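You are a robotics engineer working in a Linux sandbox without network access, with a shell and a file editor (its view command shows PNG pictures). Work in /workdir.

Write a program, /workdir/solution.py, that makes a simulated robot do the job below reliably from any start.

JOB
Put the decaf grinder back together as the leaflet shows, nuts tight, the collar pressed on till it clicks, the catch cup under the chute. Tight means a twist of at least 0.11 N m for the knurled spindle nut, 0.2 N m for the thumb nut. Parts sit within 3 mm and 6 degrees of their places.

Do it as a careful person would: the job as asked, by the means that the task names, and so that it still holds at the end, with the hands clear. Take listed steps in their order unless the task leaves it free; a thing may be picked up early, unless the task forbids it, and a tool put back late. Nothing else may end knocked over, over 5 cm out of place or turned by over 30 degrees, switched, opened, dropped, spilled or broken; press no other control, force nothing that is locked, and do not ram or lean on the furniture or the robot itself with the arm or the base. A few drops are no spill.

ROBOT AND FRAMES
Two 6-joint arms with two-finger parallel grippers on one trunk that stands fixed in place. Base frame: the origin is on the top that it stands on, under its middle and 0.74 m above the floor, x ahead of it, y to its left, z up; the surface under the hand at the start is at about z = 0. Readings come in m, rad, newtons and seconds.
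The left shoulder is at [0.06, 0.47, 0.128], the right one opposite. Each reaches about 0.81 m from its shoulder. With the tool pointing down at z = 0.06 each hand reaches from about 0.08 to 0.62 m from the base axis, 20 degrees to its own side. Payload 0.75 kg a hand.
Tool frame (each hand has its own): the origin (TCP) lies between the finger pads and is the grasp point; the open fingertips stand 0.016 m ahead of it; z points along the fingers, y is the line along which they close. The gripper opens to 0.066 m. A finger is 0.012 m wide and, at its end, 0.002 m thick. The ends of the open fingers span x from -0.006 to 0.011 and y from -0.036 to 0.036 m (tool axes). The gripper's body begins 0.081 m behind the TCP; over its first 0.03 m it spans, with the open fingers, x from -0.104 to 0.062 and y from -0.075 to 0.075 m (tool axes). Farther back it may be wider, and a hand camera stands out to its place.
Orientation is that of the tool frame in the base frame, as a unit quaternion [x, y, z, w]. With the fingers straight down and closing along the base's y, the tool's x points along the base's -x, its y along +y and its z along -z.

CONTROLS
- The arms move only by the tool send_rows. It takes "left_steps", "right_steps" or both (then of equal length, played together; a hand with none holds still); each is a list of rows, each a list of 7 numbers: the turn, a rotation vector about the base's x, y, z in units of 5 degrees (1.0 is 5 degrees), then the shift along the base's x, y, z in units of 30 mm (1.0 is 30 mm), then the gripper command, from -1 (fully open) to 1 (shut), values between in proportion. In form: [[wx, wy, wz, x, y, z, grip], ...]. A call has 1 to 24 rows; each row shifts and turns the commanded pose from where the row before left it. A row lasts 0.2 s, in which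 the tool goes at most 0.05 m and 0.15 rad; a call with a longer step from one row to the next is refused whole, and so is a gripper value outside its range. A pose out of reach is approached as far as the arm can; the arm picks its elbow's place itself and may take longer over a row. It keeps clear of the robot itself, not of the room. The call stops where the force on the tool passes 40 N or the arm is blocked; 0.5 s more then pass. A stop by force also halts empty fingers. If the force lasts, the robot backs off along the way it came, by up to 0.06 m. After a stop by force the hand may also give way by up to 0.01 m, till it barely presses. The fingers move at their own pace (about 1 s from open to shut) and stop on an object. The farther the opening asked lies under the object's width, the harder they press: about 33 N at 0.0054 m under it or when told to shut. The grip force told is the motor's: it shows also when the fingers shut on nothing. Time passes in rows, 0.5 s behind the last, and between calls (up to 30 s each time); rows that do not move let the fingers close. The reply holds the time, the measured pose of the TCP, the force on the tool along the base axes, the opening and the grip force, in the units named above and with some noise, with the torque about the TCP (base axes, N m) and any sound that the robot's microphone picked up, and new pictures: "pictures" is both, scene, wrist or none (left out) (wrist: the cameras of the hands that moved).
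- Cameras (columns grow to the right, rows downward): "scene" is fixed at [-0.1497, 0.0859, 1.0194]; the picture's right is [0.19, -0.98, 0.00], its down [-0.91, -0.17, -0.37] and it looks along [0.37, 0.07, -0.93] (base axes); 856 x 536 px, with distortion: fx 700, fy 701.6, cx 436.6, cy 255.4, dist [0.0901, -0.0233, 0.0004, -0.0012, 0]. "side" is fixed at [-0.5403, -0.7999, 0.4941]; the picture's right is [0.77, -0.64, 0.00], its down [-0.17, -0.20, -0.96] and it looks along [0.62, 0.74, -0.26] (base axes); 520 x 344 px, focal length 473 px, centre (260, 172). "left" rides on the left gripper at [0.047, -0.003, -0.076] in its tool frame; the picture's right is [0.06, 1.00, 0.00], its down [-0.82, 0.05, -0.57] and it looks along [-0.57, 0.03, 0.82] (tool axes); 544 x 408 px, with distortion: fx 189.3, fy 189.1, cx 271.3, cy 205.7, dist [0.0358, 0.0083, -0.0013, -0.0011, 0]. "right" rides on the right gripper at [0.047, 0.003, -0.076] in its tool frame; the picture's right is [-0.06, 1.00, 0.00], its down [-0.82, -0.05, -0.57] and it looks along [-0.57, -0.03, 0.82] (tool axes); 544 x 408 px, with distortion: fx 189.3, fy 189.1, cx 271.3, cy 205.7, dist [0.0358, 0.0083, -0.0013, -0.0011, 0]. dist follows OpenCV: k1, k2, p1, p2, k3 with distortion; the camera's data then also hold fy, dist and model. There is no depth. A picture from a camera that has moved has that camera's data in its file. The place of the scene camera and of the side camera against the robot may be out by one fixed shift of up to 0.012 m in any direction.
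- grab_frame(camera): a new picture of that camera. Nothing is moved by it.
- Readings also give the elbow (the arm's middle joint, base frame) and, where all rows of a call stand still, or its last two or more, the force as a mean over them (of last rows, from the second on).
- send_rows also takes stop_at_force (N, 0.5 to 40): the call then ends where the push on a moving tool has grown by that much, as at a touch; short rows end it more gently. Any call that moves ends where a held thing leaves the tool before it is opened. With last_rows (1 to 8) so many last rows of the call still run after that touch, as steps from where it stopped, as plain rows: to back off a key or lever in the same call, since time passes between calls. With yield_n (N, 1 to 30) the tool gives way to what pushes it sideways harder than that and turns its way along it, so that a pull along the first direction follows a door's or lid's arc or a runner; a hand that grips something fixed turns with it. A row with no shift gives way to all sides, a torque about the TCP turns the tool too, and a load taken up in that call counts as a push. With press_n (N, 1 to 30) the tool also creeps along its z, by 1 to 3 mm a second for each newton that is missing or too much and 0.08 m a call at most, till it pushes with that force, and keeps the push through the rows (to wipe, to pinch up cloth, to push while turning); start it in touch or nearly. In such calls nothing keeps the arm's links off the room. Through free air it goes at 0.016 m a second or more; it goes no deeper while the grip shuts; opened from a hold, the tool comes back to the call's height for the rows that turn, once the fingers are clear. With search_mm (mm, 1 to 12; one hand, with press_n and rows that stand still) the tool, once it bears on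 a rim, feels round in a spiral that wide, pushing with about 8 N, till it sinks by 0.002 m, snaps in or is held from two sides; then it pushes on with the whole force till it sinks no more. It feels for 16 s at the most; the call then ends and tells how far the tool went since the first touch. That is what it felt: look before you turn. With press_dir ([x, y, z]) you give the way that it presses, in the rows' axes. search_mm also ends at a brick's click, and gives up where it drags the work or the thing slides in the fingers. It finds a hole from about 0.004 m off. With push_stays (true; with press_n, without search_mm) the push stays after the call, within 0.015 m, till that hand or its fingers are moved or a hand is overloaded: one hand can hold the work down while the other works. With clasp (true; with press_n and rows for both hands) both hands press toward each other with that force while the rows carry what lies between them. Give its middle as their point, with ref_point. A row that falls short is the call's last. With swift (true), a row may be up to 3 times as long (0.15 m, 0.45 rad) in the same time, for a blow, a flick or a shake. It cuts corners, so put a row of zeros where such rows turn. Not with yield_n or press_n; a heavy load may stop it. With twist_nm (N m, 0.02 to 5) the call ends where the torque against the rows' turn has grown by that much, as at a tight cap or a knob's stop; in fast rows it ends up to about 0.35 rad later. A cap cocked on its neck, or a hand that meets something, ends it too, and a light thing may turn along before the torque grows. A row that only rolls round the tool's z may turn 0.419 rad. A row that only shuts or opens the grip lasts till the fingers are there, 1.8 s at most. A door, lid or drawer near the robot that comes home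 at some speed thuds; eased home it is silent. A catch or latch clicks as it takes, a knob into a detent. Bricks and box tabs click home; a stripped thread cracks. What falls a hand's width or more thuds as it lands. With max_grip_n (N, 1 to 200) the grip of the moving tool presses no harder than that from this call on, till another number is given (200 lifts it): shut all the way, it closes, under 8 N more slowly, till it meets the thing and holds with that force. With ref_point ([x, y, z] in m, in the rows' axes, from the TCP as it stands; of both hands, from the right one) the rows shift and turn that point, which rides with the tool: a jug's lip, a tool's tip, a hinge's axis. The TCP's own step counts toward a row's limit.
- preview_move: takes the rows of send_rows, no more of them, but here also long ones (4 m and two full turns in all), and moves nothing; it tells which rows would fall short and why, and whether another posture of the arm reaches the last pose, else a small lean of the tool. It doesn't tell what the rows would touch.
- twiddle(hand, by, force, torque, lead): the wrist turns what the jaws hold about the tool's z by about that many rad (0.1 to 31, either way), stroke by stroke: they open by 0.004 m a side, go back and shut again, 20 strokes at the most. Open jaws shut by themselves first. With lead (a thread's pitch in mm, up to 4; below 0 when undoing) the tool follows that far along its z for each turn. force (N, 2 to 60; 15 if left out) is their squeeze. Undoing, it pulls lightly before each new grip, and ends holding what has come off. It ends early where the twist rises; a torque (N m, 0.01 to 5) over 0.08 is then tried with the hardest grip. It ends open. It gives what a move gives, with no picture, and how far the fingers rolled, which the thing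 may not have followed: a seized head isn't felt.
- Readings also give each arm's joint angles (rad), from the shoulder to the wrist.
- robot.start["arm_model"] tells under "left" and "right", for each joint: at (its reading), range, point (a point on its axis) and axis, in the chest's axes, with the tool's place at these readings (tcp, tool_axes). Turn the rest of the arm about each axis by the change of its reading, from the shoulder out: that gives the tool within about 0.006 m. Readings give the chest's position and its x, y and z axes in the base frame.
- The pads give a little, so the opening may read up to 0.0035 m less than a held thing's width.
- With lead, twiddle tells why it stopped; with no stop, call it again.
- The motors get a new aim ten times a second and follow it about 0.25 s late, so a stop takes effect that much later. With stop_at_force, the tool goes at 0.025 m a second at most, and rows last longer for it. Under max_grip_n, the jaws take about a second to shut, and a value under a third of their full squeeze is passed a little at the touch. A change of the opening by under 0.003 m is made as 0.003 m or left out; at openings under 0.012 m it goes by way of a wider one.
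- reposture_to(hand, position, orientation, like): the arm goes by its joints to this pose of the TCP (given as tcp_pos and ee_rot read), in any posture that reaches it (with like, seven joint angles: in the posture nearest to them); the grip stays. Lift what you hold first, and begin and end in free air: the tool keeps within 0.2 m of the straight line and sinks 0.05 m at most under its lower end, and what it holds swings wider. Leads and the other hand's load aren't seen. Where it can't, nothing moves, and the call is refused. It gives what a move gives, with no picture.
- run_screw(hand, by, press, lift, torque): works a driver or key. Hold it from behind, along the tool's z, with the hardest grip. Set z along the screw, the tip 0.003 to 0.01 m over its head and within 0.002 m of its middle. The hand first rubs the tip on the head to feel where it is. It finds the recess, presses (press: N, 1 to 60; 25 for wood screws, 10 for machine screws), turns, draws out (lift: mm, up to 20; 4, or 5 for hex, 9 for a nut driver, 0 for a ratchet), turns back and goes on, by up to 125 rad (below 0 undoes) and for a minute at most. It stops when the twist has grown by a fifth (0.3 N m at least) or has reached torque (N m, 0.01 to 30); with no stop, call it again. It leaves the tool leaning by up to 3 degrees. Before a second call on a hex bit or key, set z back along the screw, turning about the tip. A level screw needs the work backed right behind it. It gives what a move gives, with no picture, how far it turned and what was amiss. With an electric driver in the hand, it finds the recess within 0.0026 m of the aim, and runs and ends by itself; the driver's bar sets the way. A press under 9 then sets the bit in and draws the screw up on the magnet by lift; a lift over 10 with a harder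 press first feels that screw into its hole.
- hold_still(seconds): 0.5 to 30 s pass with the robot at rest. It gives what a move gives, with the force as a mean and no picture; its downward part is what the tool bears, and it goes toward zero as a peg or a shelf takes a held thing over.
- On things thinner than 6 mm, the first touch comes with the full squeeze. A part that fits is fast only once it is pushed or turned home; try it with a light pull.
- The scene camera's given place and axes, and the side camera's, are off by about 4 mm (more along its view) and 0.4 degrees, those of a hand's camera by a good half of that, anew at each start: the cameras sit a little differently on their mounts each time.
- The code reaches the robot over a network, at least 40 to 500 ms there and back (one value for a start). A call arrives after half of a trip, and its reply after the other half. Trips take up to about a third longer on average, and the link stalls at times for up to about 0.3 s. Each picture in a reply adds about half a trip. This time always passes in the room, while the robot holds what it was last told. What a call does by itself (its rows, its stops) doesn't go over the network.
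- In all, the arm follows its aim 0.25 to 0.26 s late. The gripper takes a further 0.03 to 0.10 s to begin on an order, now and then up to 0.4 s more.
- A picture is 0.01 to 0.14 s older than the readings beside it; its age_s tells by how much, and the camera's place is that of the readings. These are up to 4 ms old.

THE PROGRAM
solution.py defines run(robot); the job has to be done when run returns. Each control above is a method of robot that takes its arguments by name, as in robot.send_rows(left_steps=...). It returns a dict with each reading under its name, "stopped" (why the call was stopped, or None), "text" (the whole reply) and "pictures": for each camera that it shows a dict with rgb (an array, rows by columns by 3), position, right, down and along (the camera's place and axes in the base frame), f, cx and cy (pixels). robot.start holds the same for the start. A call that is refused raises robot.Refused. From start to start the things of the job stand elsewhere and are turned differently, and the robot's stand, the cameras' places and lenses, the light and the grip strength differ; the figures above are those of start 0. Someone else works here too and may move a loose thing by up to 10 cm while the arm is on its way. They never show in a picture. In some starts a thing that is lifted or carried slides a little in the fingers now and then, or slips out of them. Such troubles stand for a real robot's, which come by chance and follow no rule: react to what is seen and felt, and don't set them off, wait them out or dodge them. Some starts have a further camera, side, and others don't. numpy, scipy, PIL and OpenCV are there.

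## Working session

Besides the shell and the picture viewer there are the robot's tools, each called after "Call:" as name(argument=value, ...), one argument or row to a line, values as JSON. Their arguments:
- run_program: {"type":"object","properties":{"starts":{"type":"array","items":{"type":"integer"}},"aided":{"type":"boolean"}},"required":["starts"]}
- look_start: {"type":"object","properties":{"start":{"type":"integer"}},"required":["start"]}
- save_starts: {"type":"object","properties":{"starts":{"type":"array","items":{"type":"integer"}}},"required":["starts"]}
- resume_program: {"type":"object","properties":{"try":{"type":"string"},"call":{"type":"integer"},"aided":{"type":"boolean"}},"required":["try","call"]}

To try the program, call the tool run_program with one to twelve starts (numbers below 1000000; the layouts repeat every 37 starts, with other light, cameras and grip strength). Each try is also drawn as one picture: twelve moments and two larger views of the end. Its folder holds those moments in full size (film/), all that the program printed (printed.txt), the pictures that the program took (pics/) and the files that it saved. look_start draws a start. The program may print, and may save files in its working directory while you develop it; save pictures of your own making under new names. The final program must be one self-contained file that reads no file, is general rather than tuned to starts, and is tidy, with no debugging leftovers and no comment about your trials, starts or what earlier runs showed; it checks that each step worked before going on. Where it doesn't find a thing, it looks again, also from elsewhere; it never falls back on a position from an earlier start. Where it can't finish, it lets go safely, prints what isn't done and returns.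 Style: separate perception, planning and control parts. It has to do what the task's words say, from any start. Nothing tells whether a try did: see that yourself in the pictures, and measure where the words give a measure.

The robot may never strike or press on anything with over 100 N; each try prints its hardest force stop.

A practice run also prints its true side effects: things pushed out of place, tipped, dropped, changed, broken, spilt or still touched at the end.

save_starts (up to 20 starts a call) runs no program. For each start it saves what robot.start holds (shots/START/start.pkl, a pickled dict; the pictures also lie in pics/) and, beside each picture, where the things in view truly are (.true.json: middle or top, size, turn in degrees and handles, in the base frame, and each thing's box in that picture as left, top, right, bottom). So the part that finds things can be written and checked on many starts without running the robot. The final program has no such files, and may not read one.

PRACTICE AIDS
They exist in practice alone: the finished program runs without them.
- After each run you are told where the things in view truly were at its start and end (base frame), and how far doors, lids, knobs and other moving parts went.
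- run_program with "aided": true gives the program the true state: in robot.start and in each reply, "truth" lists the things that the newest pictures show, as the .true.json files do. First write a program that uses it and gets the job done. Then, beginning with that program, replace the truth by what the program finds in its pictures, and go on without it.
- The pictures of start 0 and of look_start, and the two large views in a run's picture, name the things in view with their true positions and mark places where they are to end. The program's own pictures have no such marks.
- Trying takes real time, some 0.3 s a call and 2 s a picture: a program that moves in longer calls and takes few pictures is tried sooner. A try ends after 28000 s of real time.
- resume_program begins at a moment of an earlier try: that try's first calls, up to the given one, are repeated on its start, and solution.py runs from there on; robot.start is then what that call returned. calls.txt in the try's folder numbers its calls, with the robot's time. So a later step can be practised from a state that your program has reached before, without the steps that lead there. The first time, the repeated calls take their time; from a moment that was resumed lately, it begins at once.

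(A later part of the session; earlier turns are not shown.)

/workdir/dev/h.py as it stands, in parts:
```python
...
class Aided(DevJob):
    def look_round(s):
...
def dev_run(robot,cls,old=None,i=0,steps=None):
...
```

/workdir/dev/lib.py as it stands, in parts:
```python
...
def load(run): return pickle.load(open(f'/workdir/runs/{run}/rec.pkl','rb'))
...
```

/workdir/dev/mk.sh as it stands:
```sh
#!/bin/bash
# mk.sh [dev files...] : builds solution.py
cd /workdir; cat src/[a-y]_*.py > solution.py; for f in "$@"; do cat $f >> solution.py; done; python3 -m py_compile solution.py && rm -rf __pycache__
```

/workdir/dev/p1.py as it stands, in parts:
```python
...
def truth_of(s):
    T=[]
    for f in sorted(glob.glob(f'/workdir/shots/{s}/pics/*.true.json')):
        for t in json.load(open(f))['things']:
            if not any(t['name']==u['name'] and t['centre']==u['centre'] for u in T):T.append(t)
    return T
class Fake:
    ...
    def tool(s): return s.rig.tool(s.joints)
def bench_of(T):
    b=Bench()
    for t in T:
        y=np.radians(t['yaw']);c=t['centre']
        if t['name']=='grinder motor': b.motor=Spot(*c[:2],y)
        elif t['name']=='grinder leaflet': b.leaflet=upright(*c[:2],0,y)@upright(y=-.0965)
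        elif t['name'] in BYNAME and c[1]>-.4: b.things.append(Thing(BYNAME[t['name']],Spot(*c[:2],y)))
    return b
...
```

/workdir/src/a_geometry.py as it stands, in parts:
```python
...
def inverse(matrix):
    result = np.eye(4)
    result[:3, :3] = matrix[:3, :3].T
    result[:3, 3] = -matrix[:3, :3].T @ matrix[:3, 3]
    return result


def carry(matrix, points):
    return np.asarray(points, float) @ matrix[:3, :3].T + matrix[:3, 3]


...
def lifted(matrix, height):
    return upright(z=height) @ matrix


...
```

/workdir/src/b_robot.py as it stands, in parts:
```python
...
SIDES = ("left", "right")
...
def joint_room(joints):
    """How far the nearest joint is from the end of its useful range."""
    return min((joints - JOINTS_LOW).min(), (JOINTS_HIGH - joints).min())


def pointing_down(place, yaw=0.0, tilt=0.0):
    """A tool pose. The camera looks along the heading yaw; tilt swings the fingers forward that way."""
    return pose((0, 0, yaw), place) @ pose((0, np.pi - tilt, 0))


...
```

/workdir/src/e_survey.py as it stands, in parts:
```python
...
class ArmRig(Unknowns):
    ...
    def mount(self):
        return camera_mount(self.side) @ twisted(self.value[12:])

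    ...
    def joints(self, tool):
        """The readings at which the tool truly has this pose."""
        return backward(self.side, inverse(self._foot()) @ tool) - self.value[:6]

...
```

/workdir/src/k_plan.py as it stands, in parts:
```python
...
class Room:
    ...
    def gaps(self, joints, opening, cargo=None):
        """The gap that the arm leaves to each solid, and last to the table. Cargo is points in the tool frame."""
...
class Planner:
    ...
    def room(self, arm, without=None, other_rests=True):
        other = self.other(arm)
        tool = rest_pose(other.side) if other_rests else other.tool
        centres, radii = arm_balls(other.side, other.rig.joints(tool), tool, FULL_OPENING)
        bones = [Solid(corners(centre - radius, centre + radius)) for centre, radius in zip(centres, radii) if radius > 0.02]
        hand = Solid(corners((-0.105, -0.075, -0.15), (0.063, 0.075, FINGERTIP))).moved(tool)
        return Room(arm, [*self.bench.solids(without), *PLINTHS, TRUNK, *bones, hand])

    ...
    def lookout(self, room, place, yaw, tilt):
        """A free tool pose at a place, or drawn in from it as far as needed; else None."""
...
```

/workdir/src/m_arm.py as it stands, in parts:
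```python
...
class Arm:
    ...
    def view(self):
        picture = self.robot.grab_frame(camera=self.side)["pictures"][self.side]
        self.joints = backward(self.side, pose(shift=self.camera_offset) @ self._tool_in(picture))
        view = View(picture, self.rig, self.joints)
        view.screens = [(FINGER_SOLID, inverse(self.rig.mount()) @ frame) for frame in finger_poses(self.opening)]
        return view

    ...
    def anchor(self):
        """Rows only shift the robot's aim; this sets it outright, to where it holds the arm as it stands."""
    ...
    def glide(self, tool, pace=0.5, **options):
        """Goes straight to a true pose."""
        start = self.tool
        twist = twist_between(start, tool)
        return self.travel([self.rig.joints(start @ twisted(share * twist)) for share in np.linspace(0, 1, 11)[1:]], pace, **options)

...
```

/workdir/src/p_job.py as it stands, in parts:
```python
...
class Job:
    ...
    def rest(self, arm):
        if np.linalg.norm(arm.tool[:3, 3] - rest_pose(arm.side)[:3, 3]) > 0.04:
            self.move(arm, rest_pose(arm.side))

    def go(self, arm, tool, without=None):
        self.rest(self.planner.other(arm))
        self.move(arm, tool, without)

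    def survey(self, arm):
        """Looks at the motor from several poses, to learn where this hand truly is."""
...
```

```bash
cd /workdir && cat dev/h.py dev/r.py dev/lib.py dev/show.py dev/p1.py; ls runs shots/0 shots/0/pics; cat shots/0/pics/000_scene.true.json | head -c 5000
```

```text
# ---- dev harness
import pickle,time,traceback,inspect
np.set_printoptions(precision=2,suppress=True,linewidth=200)
BYNAME={k.name:k for k in KINDS}
class Log:
    def __init__(s,robot,start):
        s.r=robot;s.start=start;s.Refused=robot.Refused;s.truth={};s.n=0;s.trace=[];s.note(start);s.keys=set(start)
    def note(s,r):
        for n in {t['name'] for t in r.get('truth') or []}: s.truth[n]=[dict(t,call=s.n) for t in r['truth'] if t['name']==n]
    def __getattr__(s,k):
        def f(**kw):
            r=getattr(s.r,k)(**kw);s.n+=1;s.note(r);s.last=r
            s.trace.append((s.n,k,kw,{a:b for a,b in r.items() if a not in('pictures','text','truth')}))
            if k=='preview_move' and 'every row is in reach' not in r['text']: print('   preview:',r['text'][20:120].replace('\n',' '))
            if k=='send_rows':
                new={a:r[a] for a in set(r)-s.keys if 'mean force' not in a and 'allow' not in a and 'so far' not in a}
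                new={a:b for a,b in new.items() if 'torque' not in str(b)}
                if new or r['stopped'] and 'torque' not in r['stopped']: print('   call',s.n,str(new)[:170])
            return r
        return f
class DevJob(Job):
    def __init__(s,robot,start=None):
        s.r=Log(robot,start or robot.start);super().__init__(s.r);s.rec=[];s.t0=time.time();s.marks={};s.hook()
    def hook(s):
        for a in s.arms.values():
            def f(course,a=a,**k):
                q0=a.joints;r=Arm.follow(a,course,**k)
                s.r.trace[-1][3]['lag']=dict(side=a.side,q0=q0,q=a.joints,aim=a.aim,way=a.way.copy(),goal=course[-1],ok=k.get('learn',True) and a.anchored and not r,by=inspect.stack(0)[1].function);return r
            def v(a=a):
                w=Arm.view(a);s.keep(a.side,inspect.stack(0)[1].function,w.posture,a.opening,a.rig.value.copy());return w
            a.follow=f;a.view=v
    def keep(s,cam,tag,q,opening=None,rig=None):
        s.rec.append(dict(tag=tag+' '+(s.load.kind.name if s.load else getattr(s,'now','')),hand=cam,pic=s.r.last['pictures'][cam],q=q,opening=opening,truth=dict(s.r.truth),rig=rig,call=s.r.n,
            held=s.load and s.load.held.copy(),arms={h:(a.joints,a.opening) for h,a in s.arms.items()},fitted=len(s.bench.fitted)))
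    def tru(s,kind,near):
        L=s.r.truth.get(kind.name)
        if not L:return ''
        t=min(L,key=lambda t:gap(t['centre'],near));m=s.r.truth['grinder motor'][0]
        loc=carry(inverse(upright(*m['centre'][:2],0,np.radians(m['yaw']))),t['centre'])*1000
        return f"true local {loc[:2].round(1)} z {t['foot_top_z']} tilt {t['tilt']} yaw {t['yaw']} (age {s.r.n-t['call']})"
    def note(s,what,step,**k):
        x=''
        if what in('home','inserted','fitted','wring'):
            if what!='fitted' and s.r.truth: s.load.arm.view()
            x=s.tru(step.kind,carry(s.bench.motor.pose(),[*step.place,0]))
            if what in('home','inserted'): x+=f" believed {(inverse(s.bench.motor.pose())@s.load.place)[:3,3]*1000} F {s.load.arm.force}"
        print(f'  {s.r.n} {what}',' '.join(f'{a} {np.round(b*(1000 if a in ("off","foot") else 1),2) if isinstance(b,(np.ndarray,np.floating)) else b}' for a,b in k.items()),x)
    def check_load(s):
        s.bench.last=None;h=s.load.held;v=super().check_load();l=s.bench.last
        print(f'  {s.r.n} load',l and f'q {l[0]:.2f} s {l[1]:.0f} {(l[2]*1000).round(1)}',s.load.arm.opening);return v
    def pick(s,plan,thing):
        print(f'  {s.r.n} plan',plan.arm.side,f'cost {plan.cost:.1f} yaw {plan.yaw:.2f} tilt {plan.tilt}',None if plan.relay is None else plan.relay[:2,3],'at',thing.spot.value*1000,[t['centre'] for t in s.r.truth.get(thing.kind.name,[])]);super().pick(plan,thing)
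    def fit(s,step):
        s.now=step.kind.name;print(f'== {step.kind.name} call {s.r.n} real {time.time()-s.t0:.0f}s');s.mark(STEPS.index(step));super().fit(step)
    def mark(s,i):
        n=s.r.n;a=s.arms['left'];s.marks[i]=(n,pickle.dumps(dict(rigs={h:a.rig.value for h,a in s.arms.items()},lag={h:(a.lag.state,a.lag.doubt) for h,a in s.arms.items()},motor=s.bench.motor.value,leaflet=s.bench.leaflet,
            things=[(t.kind.name,t.spot.value) for t in s.bench.things],surveyed=[a.side for a in s.surveyed],grip={h:a.grip for h,a in s.arms.items()})))
    def restore(s,O,i):
        for h,a in s.arms.items():
            a.rig.value=O['rigs'][h].copy();a.lag.state,a.lag.doubt=O['lag'][h];a.grip=O['grip'][h]
            if h in O['surveyed']: a.rig.guess=a.rig.value.copy();a.rig.spread=a.rig.spread*.05;s.surveyed.add(a)
        b=s.bench;b.motor=Spot(*O['motor'],.001,.005);b.leaflet=O['leaflet'];b.things=[Thing(BYNAME[n],Spot(*v)) for n,v in O['things']];b.fitted=list(STEPS[:i])
        b.shape.bare_posts=[p for p in b.shape.bare_posts if all(gap(p,t.place)>.01 for t in b.fitted)];s.r.keys|=set(s.r.start)
    def save(s):
        pickle.dump(dict(rec=s.rec,trace=s.r.trace,marks=s.marks,spot=s.bench.motor and s.bench.motor.value,rigs={h:a.rig.value for h,a in s.arms.items()}),open('rec.pkl','wb'));print('calls',s.r.n,f'real {time.time()-s.t0:.0f}s')
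def _wrap(name,fmt):
    old=getattr(NutRunner,name)
    def f(s,*a,**k):
        t=time.time();r=old(s,*a,**k);print(f'   {s.arm.robot.n} {name}',fmt(s,r),f'{time.time()-t:.0f}s');return r
    setattr(NutRunner,name,f)
_wrap('stroke',lambda s,r:f'{s.turned:.1f} twist {s.arm.twist:.2f} {r}')
_wrap('wring',lambda s,r:f'{np.array(s.last)} {s.arm.opening}')
_wrap('engage',lambda s,r:f'{r} turned {s.turned:.1f}')
class Aided(DevJob):
    def look_round(s):
        s.r.grab_frame(camera='scene');s.keep('scene','scene',None);rng=np.random.default_rng(s.r.n);b=s.bench;b.things=[]
        for n,L in s.r.truth.items():
            for t in L:
                c=np.array(t['centre'][:2])+rng.normal(0,.002,2);y=np.radians(t['yaw'])
                if n=='grinder motor': b.motor=b.motor or Spot(*c,y+rng.normal(0,.01))
                elif n=='grinder leaflet': b.leaflet=upright(*c,0,y)@upright(y=-.0965)
                elif n in BYNAME and t['foot_top_z'][0]<.005 and c[1]>-.4: b.things.append(Thing(BYNAME[n],Spot(*c,y if n!='sweeper' else 0)))
        b.clutter=[Solid(corners((.17,-.7,0),(.5,-.35,.12)))]
    def find(s,step):
        for k in range(2):
            c=[t for t in s.bench.things if t.kind is step.kind]
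            if c: return min(c,key=lambda t:gap(t.spot.value,SHOULDER['left']))
            s.look_round()
        raise Stuck('not found')
def dev_run(robot,cls,old=None,i=0,steps=None):
    st=None
    if old:
        O=pickle.loads(pickle.load(open(f'/workdir/runs/{old}/rec.pkl','rb'))['marks'][i][1])
        st=robot.send_rows(left_steps=[[0]*6+[O['grip']['left']]],right_steps=[[0]*6+[O['grip']['right']]],pictures='both')
    j=cls(robot,st)
    try:
        if old:
            j.restore(O,i)
            for step in STEPS[i:steps]: j.fit(step)
        else: j.do()
    except Exception: print(traceback.format_exc()[-700:])
    finally: j.save()
STEPS=STEPS[5:6]+STEPS[8:]
def run(robot): dev_run(robot,Aided)
"""dev: loads the source parts into one namespace + helpers"""
import glob,pickle,json,time,sys
sys.path.insert(0,'/workdir/dev')
for f in sorted(glob.glob('/workdir/src/[a-y]_*.py')): exec(compile(open(f).read(),f,'exec'))
from mont import mont
from geo import bright,zoom,things
np.set_printoptions(precision=2,suppress=True,linewidth=200)
BYNAME={k.name:k for k in KINDS}
def given(c):
    T=np.eye(4);R=np.array([c['right'],c['down'],c['along']],float).T;u,_,v=np.linalg.svd(R);T[:3,:3]=u@v;T[:3,3]=c['position'];return T
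def oldview(r,rig):
    h=r['hand'];T=given(r['pic'])@inverse(camera_mount(h));T[:3,3]=r['read'][h+'_tcp_pos']
    v=View(r['pic'],rig,backward(h,T));v.opening=r['read'][h+'_opening'];v.rgb=r['pic']['rgb'];return v
def screen(v): v.screens=[(FINGER_SOLID,inverse(v.rig.mount())@f) for f in finger_poses(v.opening)]
def dots(v,items,k=2,g=0.6):
    im=cv2.resize(bright(v.rgb,g),None,fx=k,fy=k,interpolation=cv2.INTER_CUBIC)
    for it in items:
        px=it if isinstance(it,np.ndarray) else Outline(v,*it).pixels
        for u in px: cv2.circle(im,tuple(np.round(((u+.5)*k-.5)*8).astype(int)),7,(0,255,0),-1,cv2.LINE_AA,3)
    return im
def load(run): return pickle.load(open(f'/workdir/runs/{run}/rec.pkl','rb'))
def recview(r,rigvalue=None):
    h=r['hand']
    if h in SIDES:
        rig=ArmRig(h);rig.value=(r['rig'] if rigvalue is None else rigvalue).copy();v=View(r['pic'],rig,r['q']);v.opening=r['opening'];screen(v)
    else: v=View(r['pic'],FixedRig(),given_pose(r['pic']))
    v.rgb=r['pic']['rgb'];return v
def truepose(r,name,k=0):
    t=r['truth'][name][k];return upright(*t['centre'][:2],t['foot_top_z'][0],np.radians(t['yaw']))
from lib import *
import re
run,pat=sys.argv[1:3];size=int(sys.argv[3]) if len(sys.argv)>3 else 130;px=int(sys.argv[4]) if len(sys.argv)>4 else 300
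D=pickle.load(open(f'/workdir/runs/{run}/rec.pkl','rb'))['rec'];ims=[];L=[]
for i,r in enumerate(D):
    if re.search(pat,r['tag']): ims.append(zoom(bright(r['pic']['rgb'],.6),272,165 if size<400 else 204,size,px)[0]);L.append(f"{i} {r['tag']}")
cv2.imwrite('/workdir/dev/v/a.png',mont(ims,max(1,1600//px),1,L))
from lib import *
def truth_of(s):
    T=[]
    for f in sorted(glob.glob(f'/workdir/shots/{s}/pics/*.true.json')):
        for t in json.load(open(f))['things']:
            if not any(t['name']==u['name'] and t['centre']==u['centre'] for u in T):T.append(t)
    return T
class Fake:
    def __init__(s,side): s.side=side;s.rig=ArmRig(side);s.opening=.066;s.park()
    def park(s):
        a=.0 if s.side=='left' else .6;s.joints=s.rig.joints(pointing_down(SHOULDER[s.side]*[1,1,0]+[.2*np.cos(a),.2*np.sin(a),.27],a))
    @property
    def tool(s): return s.rig.tool(s.joints)
def bench_of(T):
    b=Bench()
    for t in T:
        y=np.radians(t['yaw']);c=t['centre']
        if t['name']=='grinder motor': b.motor=Spot(*c[:2],y)
        elif t['name']=='grinder leaflet': b.leaflet=upright(*c[:2],0,y)@upright(y=-.0965)
        elif t['name'] in BYNAME and c[1]>-.4: b.things.append(Thing(BYNAME[t['name']],Spot(*c[:2],y)))
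    return b
if __name__=='__main__':
  for s in (map(int,sys.argv[1:]) if sys.argv[1:] else range(37)):
    T=truth_of(s);b=bench_of(T);arms={h:Fake(h) for h in SIDES};P=Planner(b,arms);out=[];t0=time.time()
    for st in STEPS:
        c=[t for t in b.things if t.kind is st.kind]
        if not c: out.append('?');b.fitted.append(st);continue
        th=c[0];txt=''
        for k in range(2):
            pl=P.plans(st,th)
            if not pl: txt+=f'NONE({st.kind.name}{th.spot.value[:2]})';break
            p=pl[0];txt+=f"{p.arm.side[0]}{p.cost:.0f}"+(f"t{p.tilt*10:.0f}" if p.tilt else '')
            if p.relay is None:break
            txt+='>';th.spot=Spot(*p.relay[:2,3],th.spot.value[2])
        out.append(txt);b.things.remove(th);b.fitted.append(st)
    print(s,b.motor.value[:2],round(np.degrees(b.motor.value[2])),' '.join(out),f'{time.time()-t0:.0f}s',flush=True)
runs:
003_start0
004_start0
005_start0
005_start12
005_start32
005_start9
006_start0
007_start0
008_start0
008_start32
009_start32
010_start32
011_start0
012_start0
013_start0
014_start0
015_start0
016_start0
017_start0
018_start0
019_start0
020_start0
021_start0
022_start0
023_start0
024_start0
025_start2
026_start2
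027_start2

shots/0:
pics
start.pkl

shots/0/pics:
000_left.json
000_left.png
000_left.true.json
000_right.json
000_right.png
000_right.true.json
000_scene.json
000_scene.png
000_scene.true.json
000_side.json
000_side.png
000_side.true.json
{"time_s": 0.0, "things": [{"name": "grinder motor", "centre": [0.324, 0.17, 0.078], "size": [0.19, 0.182, 0.155], "yaw": -90.0, "tilt": 0, "foot_top_z": [0.0, 0.155], "box": [373, 125, 513, 274]}, {"name": "brass bearing", "centre": [0.136, 0.265, 0.004], "size": [0.022, 0.021, 0.008], "yaw": 5.0, "tilt": 0, "foot_top_z": [0.0, 0.008], "box": [351, 303, 366, 319]}, {"name": "sweeper", "centre": [0.182, 0.249, 0.005], "size": [0.035, 0.034, 0.009], "yaw": 85.0, "tilt": 0, "foot_top_z": [0.0, 0.009], "box": [364, 274, 387, 297]}, {"name": "cone burr", "centre": [0.268, 0.407, 0.01], "size": [0.035, 0.033, 0.02], "yaw": 144.0, "tilt": 0, "foot_top_z": [0.0, 0.02], "box": [278, 205, 302, 226]}, {"name": "red bush", "centre": [0.441, 0.303, 0.005], "size": [0.018, 0.017, 0.009], "yaw": -165.0, "tilt": 0, "foot_top_z": [0.0, 0.009], "box": [374, 128, 385, 139]}, {"name": "burr housing", "centre": [0.357, 0.524, 0.017], "size": [0.157, 0.057, 0.034], "yaw": -1.0, "tilt": 0, "foot_top_z": [0.0, 0.034], "box": [210, 112, 256, 197]}, {"name": "ring burr", "centre": [0.306, -0.034, 0.014], "size": [0.049, 0.048, 0.028], "yaw": -81.0, "tilt": 0, "foot_top_z": [0.0, 0.028], "box": [555, 224, 590, 260]}, {"name": "bean hopper", "centre": [0.339, -0.202, 0.038], "size": [0.058, 0.057, 0.075], "yaw": -71.0, "tilt": 0, "foot_top_z": [0.0, 0.075], "box": [665, 208, 719, 260]}, {"name": "knobbed lid", "centre": [0.155, 0.011, 0.014], "size": [0.058, 0.058, 0.028], "yaw": 133.0, "tilt": 0, "foot_top_z": [0.0, 0.028], "box": [508, 311, 548, 350]}, {"name":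 "catch cup", "centre": [0.16, 0.108, 0.029], "size": [0.052, 0.052, 0.058], "yaw": 67.0, "tilt": 0, "foot_top_z": [0.0, 0.058], "box": [446, 288, 484, 333]}, {"name": "knurled spindle nut", "centre": [0.148, 0.356, 0.006], "size": [0.021, 0.02, 0.012], "yaw": -105.0, "tilt": 0, "foot_top_z": [0.0, 0.012], "box": [293, 284, 308, 300]}, {"name": "thumb nut", "centre": [0.385, 0.299, 0.007], "size": [0.026, 0.025, 0.014], "yaw": 158.0, "tilt": 0, "foot_top_z": [0.0, 0.014], "box": [365, 154, 382, 170]}, {"name": "thumb nut", "centre": [0.16, -0.089, 0.007], "size": [0.026, 0.025, 0.014], "yaw": 51.0, "tilt": 0, "foot_top_z": [0.0, 0.014], "box": [587, 331, 606, 349]}, {"name": "grind collar", "centre": [0.437, -0.084, 0.015], "size": [0.065, 0.065, 0.03], "yaw": -80.0, "tilt": 0, "foot_top_z": [0.0, 0.03], "box": [594, 162, 627, 195]}, {"name": "grinder leaflet", "centre": [0.575, 0.284, 0.133], "size": [0.42, 0.193, 0.265], "yaw": -90.0, "tilt": 0, "foot_top_z": [0.0, 0.265], "box": [274, -27, 552, 138]}]}
```

View /workdir/start0/pics/000_scene.png

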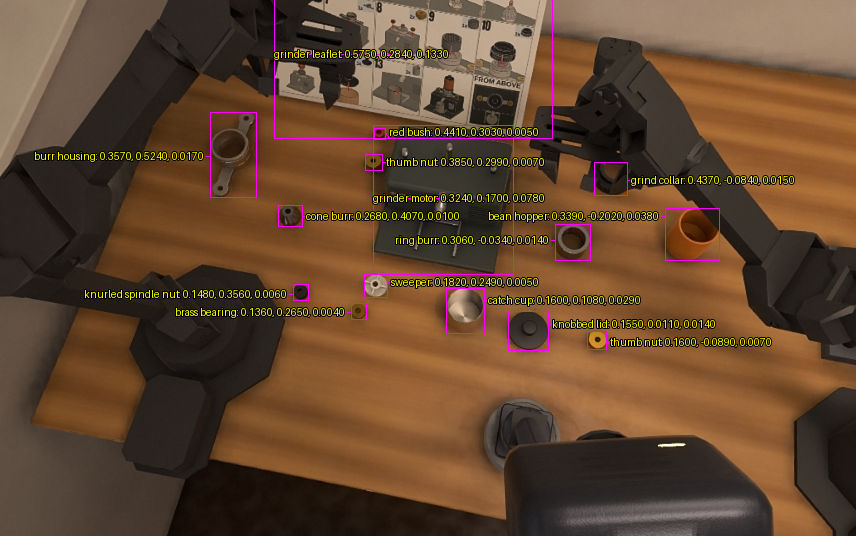

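```bash
cd /workdir && cat dev/mont.py dev/geo.py | head -70; python3 -c "
import cv2,numpy as np
a=cv2.imread('runs/003_start0/pics/012_left.png');b=cv2.imread('runs/003_start0/pics/015_left.png')
cv2.imwrite('dev/v/a.png',np.hstack([cv2.resize(x,None,fx=1.5,fy=1.5,interpolation=cv2.INTER_CUBIC) for x in (a,b)]))"
```

```text
import cv2,numpy as np,sys
def mont(ims,cols,scale=1.0,labels=None):
    ims=[cv2.resize(i,None,fx=scale,fy=scale,interpolation=cv2.INTER_AREA if scale<1 else cv2.INTER_CUBIC) for i in ims]
    h=max(i.shape[0] for i in ims);w=max(i.shape[1] for i in ims)
    rows=(len(ims)+cols-1)//cols
    out=np.zeros((rows*h,cols*w,3),np.uint8)
    for k,i in enumerate(ims):
        if i.ndim==2:i=cv2.cvtColor(i,cv2.COLOR_GRAY2BGR)
        i=i.copy()
        if labels: cv2.putText(i,str(labels[k]),(3,14),0,0.5,(0,255,0),1)
        out[k//cols*h:k//cols*h+i.shape[0],k%cols*w:k%cols*w+i.shape[1]]=i
    return out
if __name__=='__main__':
    out,cols,scale=sys.argv[1],int(sys.argv[2]),float(sys.argv[3])
    fs=sys.argv[4:]
    cv2.imwrite(out,mont([cv2.imread(f) for f in fs],cols,scale,[f.split('/')[1]+' '+f.split('/')[-1][:-4] for f in fs]))
import numpy as np, cv2, json, pickle
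def load(path):
    c=json.load(open(path+'.json')); c['rgb']=cv2.imread(path+'.png')[:,:,::-1]; return c
def KD(c):
    return np.array([[c['f'],0,c['cx']],[0,c.get('fy',c['f']),c['cy']],[0,0,1.]]),np.array(c.get('dist',[0]*5),float)
def RT(c):
    R=np.array([c['right'],c['down'],c['along']],float).T
    u,_,v=np.linalg.svd(R); return u@v,np.array(c['position'],float)
def proj(c,P,R=None,t=None):
    if R is None: R,t=RT(c)
    q=(np.asarray(P,float)-t)@R
    x=q[...,0]/q[...,2];y=q[...,1]/q[...,2]
    k1,k2,p1,p2,k3=c.get('dist',[0]*5)
    r2=x*x+y*y; g=1+r2*(k1+r2*(k2+r2*k3))
    return np.stack([c['f']*(x*g+2*p1*x*y+p2*(r2+2*x*x))+c['cx'],c.get('fy',c['f'])*(y*g+p1*(r2+2*y*y)+2*p2*x*y)+c['cy']],-1)
def things(s):
    import glob
    th={}
    for f in glob.glob(f'/workdir/shots/{s}/pics/*.true.json'):
        for t in json.load(open(f))['things']: th[(t['name'],tuple(t['centre']))]=t
    return list(th.values())
from scipy.spatial.transform import Rotation as Rot
def Rz(a): return Rot.from_rotvec([0,0,a]).as_matrix()
def bright(rgb,g=0.7): return np.ascontiguousarray((255*(rgb[:,:,::-1]/255.)**g).astype(np.uint8))
def zoom(im,cx,cy,s,size):
    k=size/s
    M=np.array([[k,0,size/2-cx*k],[0,k,size/2-cy*k]])
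    return cv2.warpAffine(im,M,(size,size),flags=cv2.INTER_CUBIC),M
def ticks(im,M,step=10):
    k=M[0,0]
    for a in (0,1):
        lo=-M[a,2]/k; hi=(im.shape[1-a]-M[a,2])/k
        for v in range(int(np.ceil(lo/step))*step,int(hi),step):
            p=int(round(v*k+M[a,2]))
            if a==0: cv2.line(im,(p,0),(p,8),(0,255,255)); cv2.putText(im,str(v),(p-10,20),0,0.35,(0,255,255))
            else: cv2.line(im,(0,p),(8,p),(0,255,255)); cv2.putText(im,str(v),(10,p+4),0,0.35,(0,255,255))
    return im
def rays(c,uv,R=None,t=None):
    K,d=KD(c); 
    if R is None: R,t=RT(c)
    n=cv2.undistortPoints(np.asarray(uv,float).reshape(-1,1,2),K,d).reshape(-1,2)
    v=np.c_[n,np.ones(len(n))]@R.T
    return v/np.linalg.norm(v,axis=1)[:,None]
def onplane(c,uv,z,R=None,t=None):
    if R is None: R,t=RT(c)
    v=rays(c,uv,R,t); return t+v*((z-t[2])/v[:,2])[:,None]
```

View /workdir/dev/v/a.png

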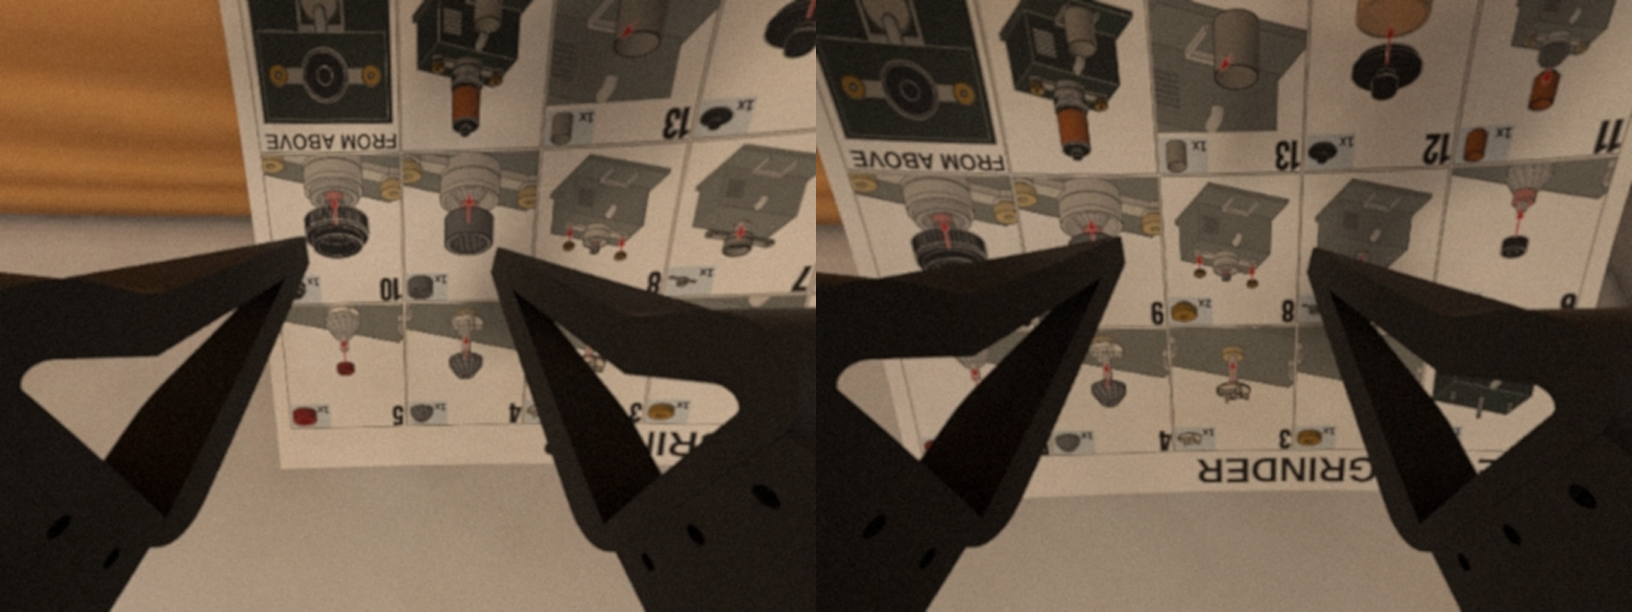

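```bash
cd /workdir/dev && cat > q1.py <<'E'
from p1 import *
L=[];R=[];P={};side=0;cams=[]
for s in range(40):
    st=pickle.load(open(f'/workdir/shots/{s}/start.pkl','rb'))
    L.append(st['left_tcp_pos']);R.append(st['right_tcp_pos']);side+='side' in st['pictures'];c=st['pictures']['scene'];cams.append([*c['position'],*c['along'],c['f']/1000])
    for t in truth_of(s): P.setdefault(t['name'],[]).append([*t['centre'][:2],t['foot_top_z'][1],*t['size'][:2],t['yaw']/1000])
np.set_printoptions(precision=3)
for n,a in (('L',L),('R',R),('cam',cams)): print(n,np.min(a,0),np.max(a,0))
print('side',side)
for n,a in P.items(): print(n,len(a),np.min(a,0),np.max(a,0))
E
python3 q1.py
```

```text
L [0.257 0.123 0.25 ] [0.379 0.488 0.37 ]
R [ 0.277 -0.471  0.128] [ 0.395 -0.013  0.327]
cam [-0.243 -0.479  0.776 -0.336 -0.327 -1.     0.48 ] [ 0.594  0.462  1.464  0.373  0.623 -0.707  0.731]
side 40
grinder motor 40 [ 0.202  0.055  0.155  0.19   0.182 -0.104] [0.414 0.283 0.155 0.19  0.182 0.178]
brass bearing 40 [ 0.12   0.027  0.008  0.022  0.021 -0.179] [0.471 0.607 0.008 0.022 0.021 0.177]
sweeper 40 [ 0.098  0.076  0.009  0.035  0.034 -0.177] [0.411 0.569 0.009 0.035 0.034 0.164]
cone burr 40 [ 0.103 -0.024  0.02   0.035  0.033 -0.17 ] [0.543 0.541 0.02  0.035 0.033 0.159]
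red bush 39 [ 0.058  0.056  0.009  0.018  0.017 -0.176] [0.441 0.585 0.009 0.018 0.017 0.176]
burr housing 40 [ 0.149  0.095  0.034  0.157  0.057 -0.176] [0.477 0.602 0.034 0.157 0.057 0.175]
ring burr 40 [ 0.097 -0.268  0.028  0.049  0.048 -0.175] [0.549 0.372 0.028 0.049 0.048 0.167]
bean hopper 40 [ 0.122 -0.266  0.075  0.058  0.057 -0.173] [0.636 0.119 0.075 0.058 0.057 0.175]
knobbed lid 40 [ 0.099 -0.257  0.028  0.058  0.058 -0.171] [0.587 0.16  0.028 0.058 0.058 0.176]
catch cup 40 [ 0.072 -0.323  0.058  0.052  0.052 -0.174] [0.604 0.195 0.058 0.052 0.052 0.178]
knurled spindle nut 39 [ 0.048  0.171  0.012  0.021  0.02  -0.166] [0.491 0.564 0.012 0.021 0.02  0.16 ]
thumb nut 80 [ 0.039 -0.249  0.014  0.026  0.025 -0.177] [0.603 0.368 0.014 0.026 0.025 0.178]
grind collar 40 [ 0.069 -0.246  0.03   0.065  0.065 -0.158] [0.587 0.093 0.03  0.065 0.065 0.171]
grinder leaflet 27 [ 0.557  0.191  0.265  0.42   0.193 -0.094] [ 0.63   0.377  0.265  0.42   0.193 -0.087]
tap handle 52 [ 0.275 -0.48   0.116  0.029  0.029  0.09 ] [ 0.395 -0.33   0.116  0.029  0.029  0.09 ]
```

```bash
cd /workdir && python3 dev/mont.py dev/v/a.png 4 0.47 $(for s in 1 3 4 5 6 7 8 9 10 11 12 13 14 15 16 17 18 19 20 21; do echo shots/$s/pics/000_scene.png; done); python3 - <<'E'
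import pickle,numpy as np
for s in range(40):
    st=pickle.load(open(f'/workdir/shots/{s}/start.pkl','rb'));c=st['pictures']['scene']
    print(s,np.round(c['position'],2),round(c['f']),c['rgb'].shape[:2],np.round(st['left_tcp_pos'],2),np.round(st['right_tcp_pos'],2),list(st['pictures'])[3:])
E
```

```text
0 [-0.15  0.09  1.02] 700 (536, 856) [0.26 0.33 0.37] [ 0.29 -0.01  0.25] ['side']
1 [-0.07  0.11  1.1 ] 592 (536, 856) [0.38 0.37 0.25] [ 0.28 -0.06  0.29] ['side']
2 [-0.19 -0.09  1.4 ] 731 (536, 856) [0.34 0.24 0.27] [ 0.29 -0.03  0.25] ['side']
3 [0.26 0.3  1.11] 480 (536, 856) [0.34 0.25 0.25] [ 0.29 -0.01  0.25] ['side']
4 [ 0.59 -0.48  0.78] 614 (536, 856) [0.27 0.23 0.33] [ 0.29 -0.04  0.25] ['side']
5 [ 0.21 -0.08  1.18] 639 (536, 856) [0.35 0.49 0.33] [ 0.3  -0.47  0.33] ['side']
6 [0.05 0.1  1.15] 632 (536, 856) [0.35 0.24 0.25] [ 0.35 -0.06  0.25] ['side']
7 [0.53 0.05 1.09] 731 (536, 856) [0.32 0.15 0.25] [ 0.33 -0.12  0.25] ['side']
8 [-0.2   0.27  1.4 ] 731 (536, 856) [0.28 0.21 0.31] [ 0.34 -0.1   0.25] ['side']
9 [ 0.05 -0.09  1.13] 703 (536, 856) [0.32 0.27 0.34] [ 0.4  -0.47  0.13] ['side']
10 [ 0.17 -0.02  1.43] 665 (536, 856) [0.3  0.19 0.25] [ 0.35 -0.08  0.25] ['side']
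11 [-0.24  0.21  1.45] 731 (536, 856) [0.31 0.28 0.3 ] [ 0.3  -0.47  0.33] ['side']
12 [ 0.13 -0.06  1.22] 585 (536, 856) [0.34 0.49 0.33] [ 0.3  -0.47  0.33] ['side']
13 [ 0.08 -0.06  1.09] 567 (536, 856) [0.34 0.32 0.3 ] [ 0.29 -0.02  0.25] ['side']
14 [-0.09  0.19  1.45] 731 (536, 856) [0.34 0.24 0.25] [ 0.34 -0.1   0.25] ['side']
15 [-0.    0.43  1.06] 489 (536, 856) [0.3  0.19 0.28] [ 0.33 -0.13  0.25] ['side']
16 [ 0.07 -0.03  1.  ] 568 (536, 856) [0.31 0.17 0.25] [ 0.28 -0.08  0.29] ['side']
17 [-0.04 -0.1   1.14] 731 (536, 856) [0.28 0.22 0.32] [ 0.29 -0.02  0.25] ['side']
18 [-0.22  0.06  1.39] 731 (536, 856) [0.33 0.12 0.25] [ 0.3  -0.19  0.25] ['side']
19 [0.07 0.29 1.03] 604 (536, 856) [0.32 0.26 0.25] [ 0.29 -0.02  0.25] ['side']
20 [0.06 0.2  1.1 ] 731 (536, 856) [0.35 0.23 0.25] [ 0.28 -0.07  0.28] ['side']
21 [-0.07 -0.16  1.13] 629 (536, 856) [0.33 0.42 0.3 ] [ 0.3  -0.47  0.33] ['side']
22 [0.01 0.14 1.15] 592 (536, 856) [0.33 0.41 0.25] [ 0.3  -0.47  0.33] ['side']
23 [0.3  0.19 1.18] 684 (536, 856) [0.38 0.44 0.31] [ 0.3  -0.47  0.33] ['side']
24 [-0.06  0.08  1.41] 731 (536, 856) [0.31 0.17 0.29] [ 0.28 -0.09  0.29] ['side']
25 [0.04 0.15 1.12] 717 (536, 856) [0.34 0.24 0.25] [ 0.34 -0.11  0.25] ['side']
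26 [0.39 0.32 1.46] 731 (536, 856) [0.29 0.2  0.28] [ 0.29 -0.03  0.25] ['side']
27 [0.23 0.04 1.09] 570 (536, 856) [0.31 0.28 0.35] [ 0.35 -0.07  0.25] ['side']
28 [ 0.43 -0.04  1.4 ] 731 (536, 856) [0.3  0.2  0.31] [ 0.34 -0.09  0.25] ['side']
29 [ 0.03 -0.03  1.17] 655 (536, 856) [0.36 0.36 0.25] [ 0.3  -0.47  0.33] ['side']
30 [0.03 0.01 1.18] 628 (536, 856) [0.29 0.3  0.36] [ 0.3  -0.47  0.33] ['side']
31 [-0.07  0.11  1.11] 666 (536, 856) [0.32 0.27 0.25] [ 0.35 -0.07  0.25] ['side']
32 [0.24 0.17 1.12] 538 (536, 856) [0.28 0.21 0.32] [ 0.29 -0.03  0.25] ['side']
33 [ 0.21 -0.09  1.44] 671 (536, 856) [0.33 0.26 0.28] [ 0.29 -0.05  0.28] ['side']
34 [-0.06 -0.12  1.16] 605 (536, 856) [0.26 0.36 0.31] [ 0.3  -0.47  0.33] ['side']
35 [-0.12 -0.1   1.4 ] 731 (536, 856) [0.31 0.16 0.29] [ 0.33 -0.14  0.25] ['side']
36 [0.01 0.07 1.05] 669 (536, 856) [0.28 0.21 0.3 ] [ 0.35 -0.07  0.25] ['side']
37 [-0.07  0.06  1.15] 688 (536, 856) [0.27 0.32 0.33] [ 0.3  -0.47  0.33] ['side']
38 [0.05 0.46 1.06] 731 (536, 856) [0.29 0.21 0.29] [ 0.29 -0.04  0.27] ['side']
39 [-0.02  0.24  1.16] 637 (536, 856) [0.3  0.29 0.34] [ 0.3  -0.47  0.33] ['side']
```

View /workdir/dev/v/a.png

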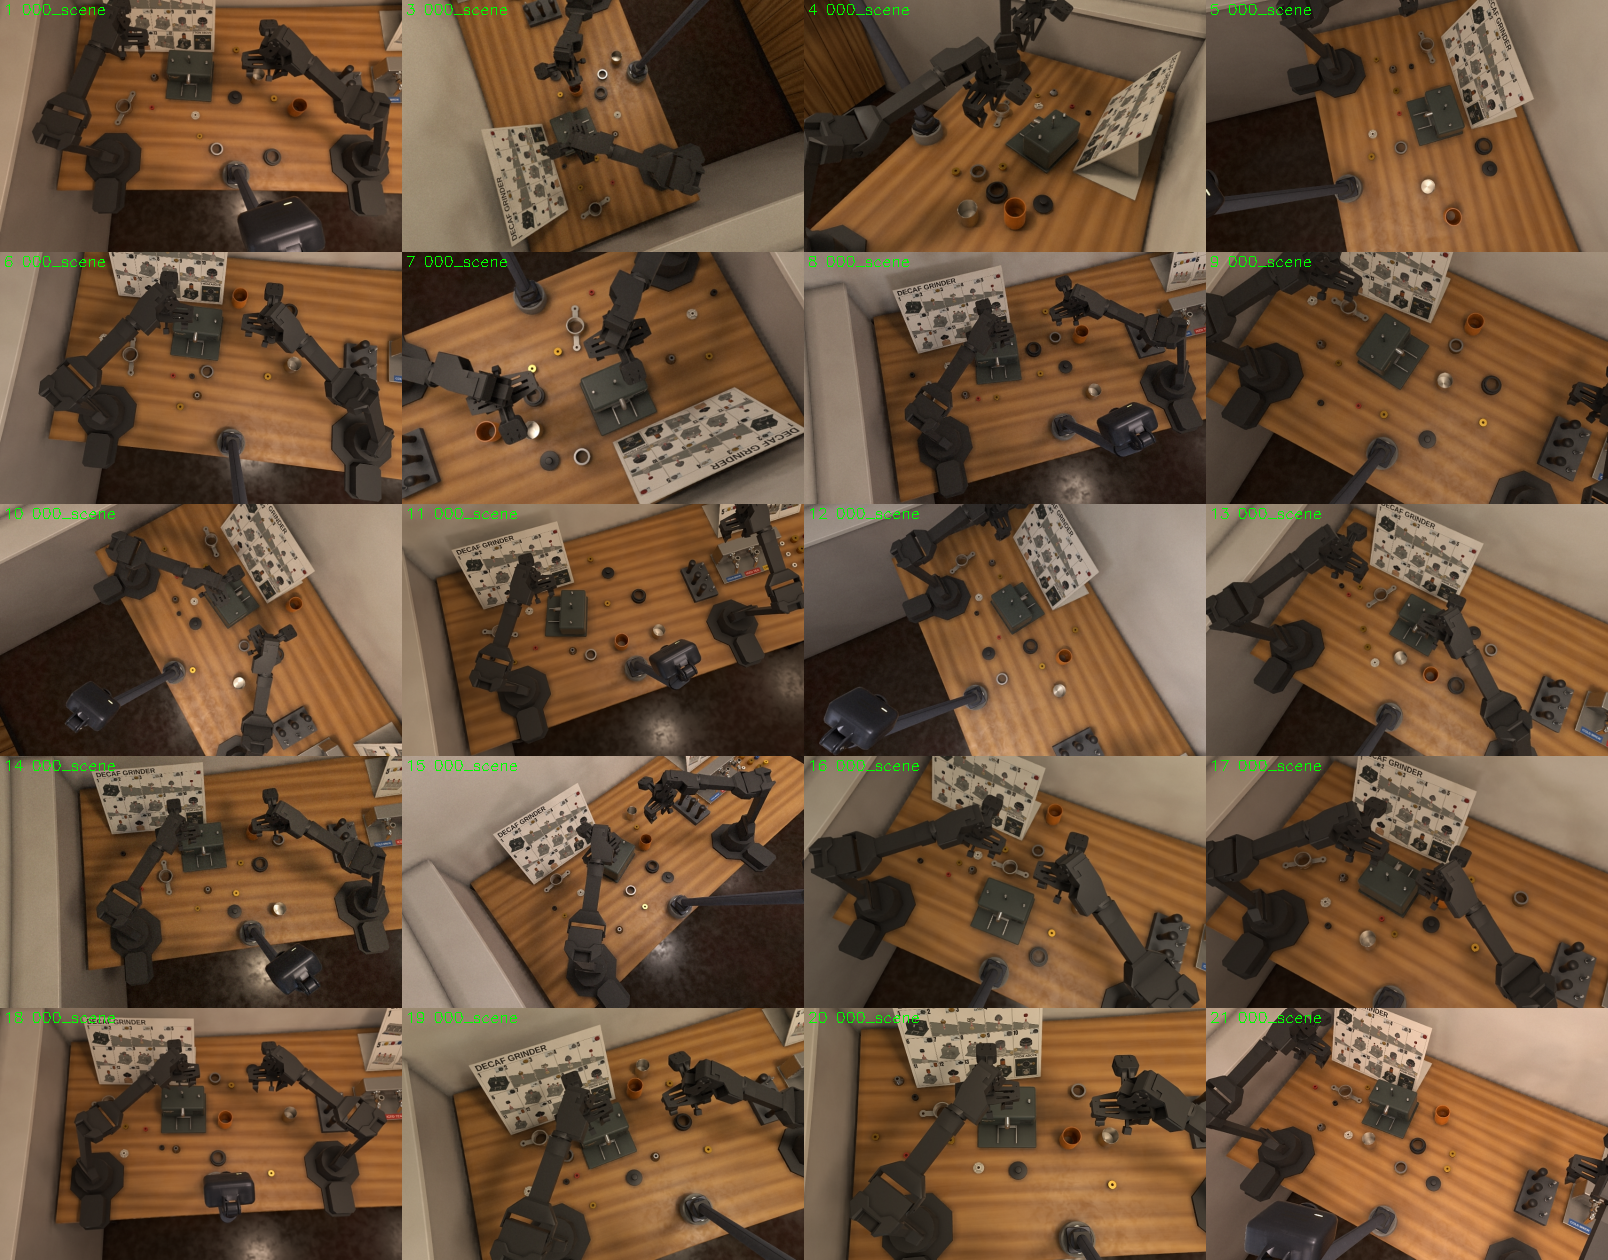

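```bash
cd /workdir && cat > dev/r.py <<'E'
SWEEP = {"left": ((0.13, 0.22, 0.0), (0.32, 0.36, -1.5), (0.3, 0.52, -1.5)), "right": ((0.42,-0.1,0.6), (0.33,-0.12,1.5), (0.14,-0.17,0), (0.3,-0.28,1.5))}
class Rec(Aided):
    def do(s):
        for side in SIDES[::-1]:
            a=s.arms[side]
            if a.tool[2,3]<.24: a.anchor();a.glide(lifted(a.tool,.27-a.tool[2,3]),1.0)
            s.rest(a)
        s.look_round()
        for side in SIDES:
            a=s.arms[side];s.now='rest';a.view();s.now='survey'
            s.survey(a);s.now='sweep'
            for x,y,yaw in SWEEP[side]:
                t=s.planner.lookout(s.planner.room(a),np.array([x,y,.24]),yaw,0.)
                if t is None: print('none',side,x,y);continue
                s.go(a,t);a.view()
        if abs(s.bench.motor.value[1]-MY)<.006:
            a=s.arms['left'];P=carry(s.bench.leaflet,[.16,.03,.055]);room=s.planner.room(a);best=[];rng=np.random.default_rng(0)
            for k in range(3000):
                t=pointing_down(P+[rng.uniform(-.2,0),rng.uniform(-.08,.08),rng.uniform(0,.15)],rng.uniform(-.7,.3),rng.uniform(0,1));c=carry(inverse(t@a.rig.mount()),P)
                if abs(c[0]/c[2])<.3 and -.7<c[1]/c[2]<-.4 and joint_room(a.rig.joints(t))>.05 and room.gaps(a.rig.joints(t),.066).min()>.02: best.append((c[2],k,t))
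            print('panel',len(best),best and min(best)[0])
            if best: s.now='panel';s.go(a,min(best)[2]);a.view()
def run(robot):
    global MY
    MY=0.249
    dev_run(robot,Rec)
E
cd dev && python3 - <<'E'
from p1 import *
for s in range(37):
    b=bench_of(truth_of(s));print(s,b.motor.value.round(3),b.leaflet is not None and b.leaflet[:2,3].round(2),end=' | ')
E
```

```text
0 [ 0.32  0.17 -1.57] [0.48 0.28] | 1 [ 0.39  0.18 -1.64] [0.52 0.29] | 2 [ 0.34  0.16 -1.57] [0.52 0.36] | 3 [ 0.38  0.17 -1.52] [0.53 0.29] | 4 [ 0.38  0.16 -1.81] [0.52 0.3 ] | 5 [ 0.39  0.18 -1.55] False | 6 [ 0.4   0.17 -1.59] [0.53 0.29] | 7 [0.41 0.12 1.55] [0.53 0.26] | 8 [ 0.34  0.19 -1.71] [0.47 0.3 ] | 9 [ 0.31  0.13 -0.1 ] False | 10 [0.39 0.15 1.66] [0.52 0.27] | 11 [0.32 0.21 2.81] False | 12 [0.33 0.28 1.69] False | 13 [ 0.36  0.07 -1.61] [0.52 0.19] | 14 [ 0.38  0.15 -1.59] [0.5  0.33] | 15 [0.39 0.07 1.9 ] False | 16 [ 0.2   0.06 -1.54] [0.51 0.31] | 17 [0.36 0.18 1.48] [0.51 0.24] | 18 [ 0.32  0.12 -1.62] [0.46 0.27] | 19 [ 0.34  0.21 -1.52] [0.47 0.33] | 20 [ 0.38  0.18 -1.64] [0.52 0.27] | 21 [ 0.4   0.19 -1.48] False | 22 [ 0.31  0.13 -0.09] False | 23 [ 0.4   0.17 -1.61] False | 24 [ 0.39  0.16 -1.81] [0.53 0.3 ] | 25 [ 0.34  0.22 -1.59] [0.48 0.29] | 26 [ 0.31  0.17 -1.61] [0.48 0.28] | 27 [0.37 0.18 1.43] [0.52 0.28] | 28 [ 0.37  0.14 -1.54] [0.51 0.31] | 29 [ 0.41  0.23 -1.61] False | 30 [0.31 0.18 0.17] False | 31 [ 0.39  0.15 -0.09] [0.53 0.32] | 32 [0.38 0.19 3.11] [0.52 0.37] | 33 [ 0.38  0.17 -0.33] [0.52 0.25] | 34 [ 0.37  0.15 -1.47] False | 35 [ 0.39  0.1  -1.62] [0.51 0.31] | 36 [0.39 0.1  1.48] [0.53 0.26] | 
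```

```bash
cd /workdir && sed -i 's/if abs(s.bench.motor.value\[1\]-MY)<.006:/if s.bench.motor.value[0]<.25:/' dev/r.py && dev/mk.sh dev/h.py dev/r.py
```

```text
(no output)
```

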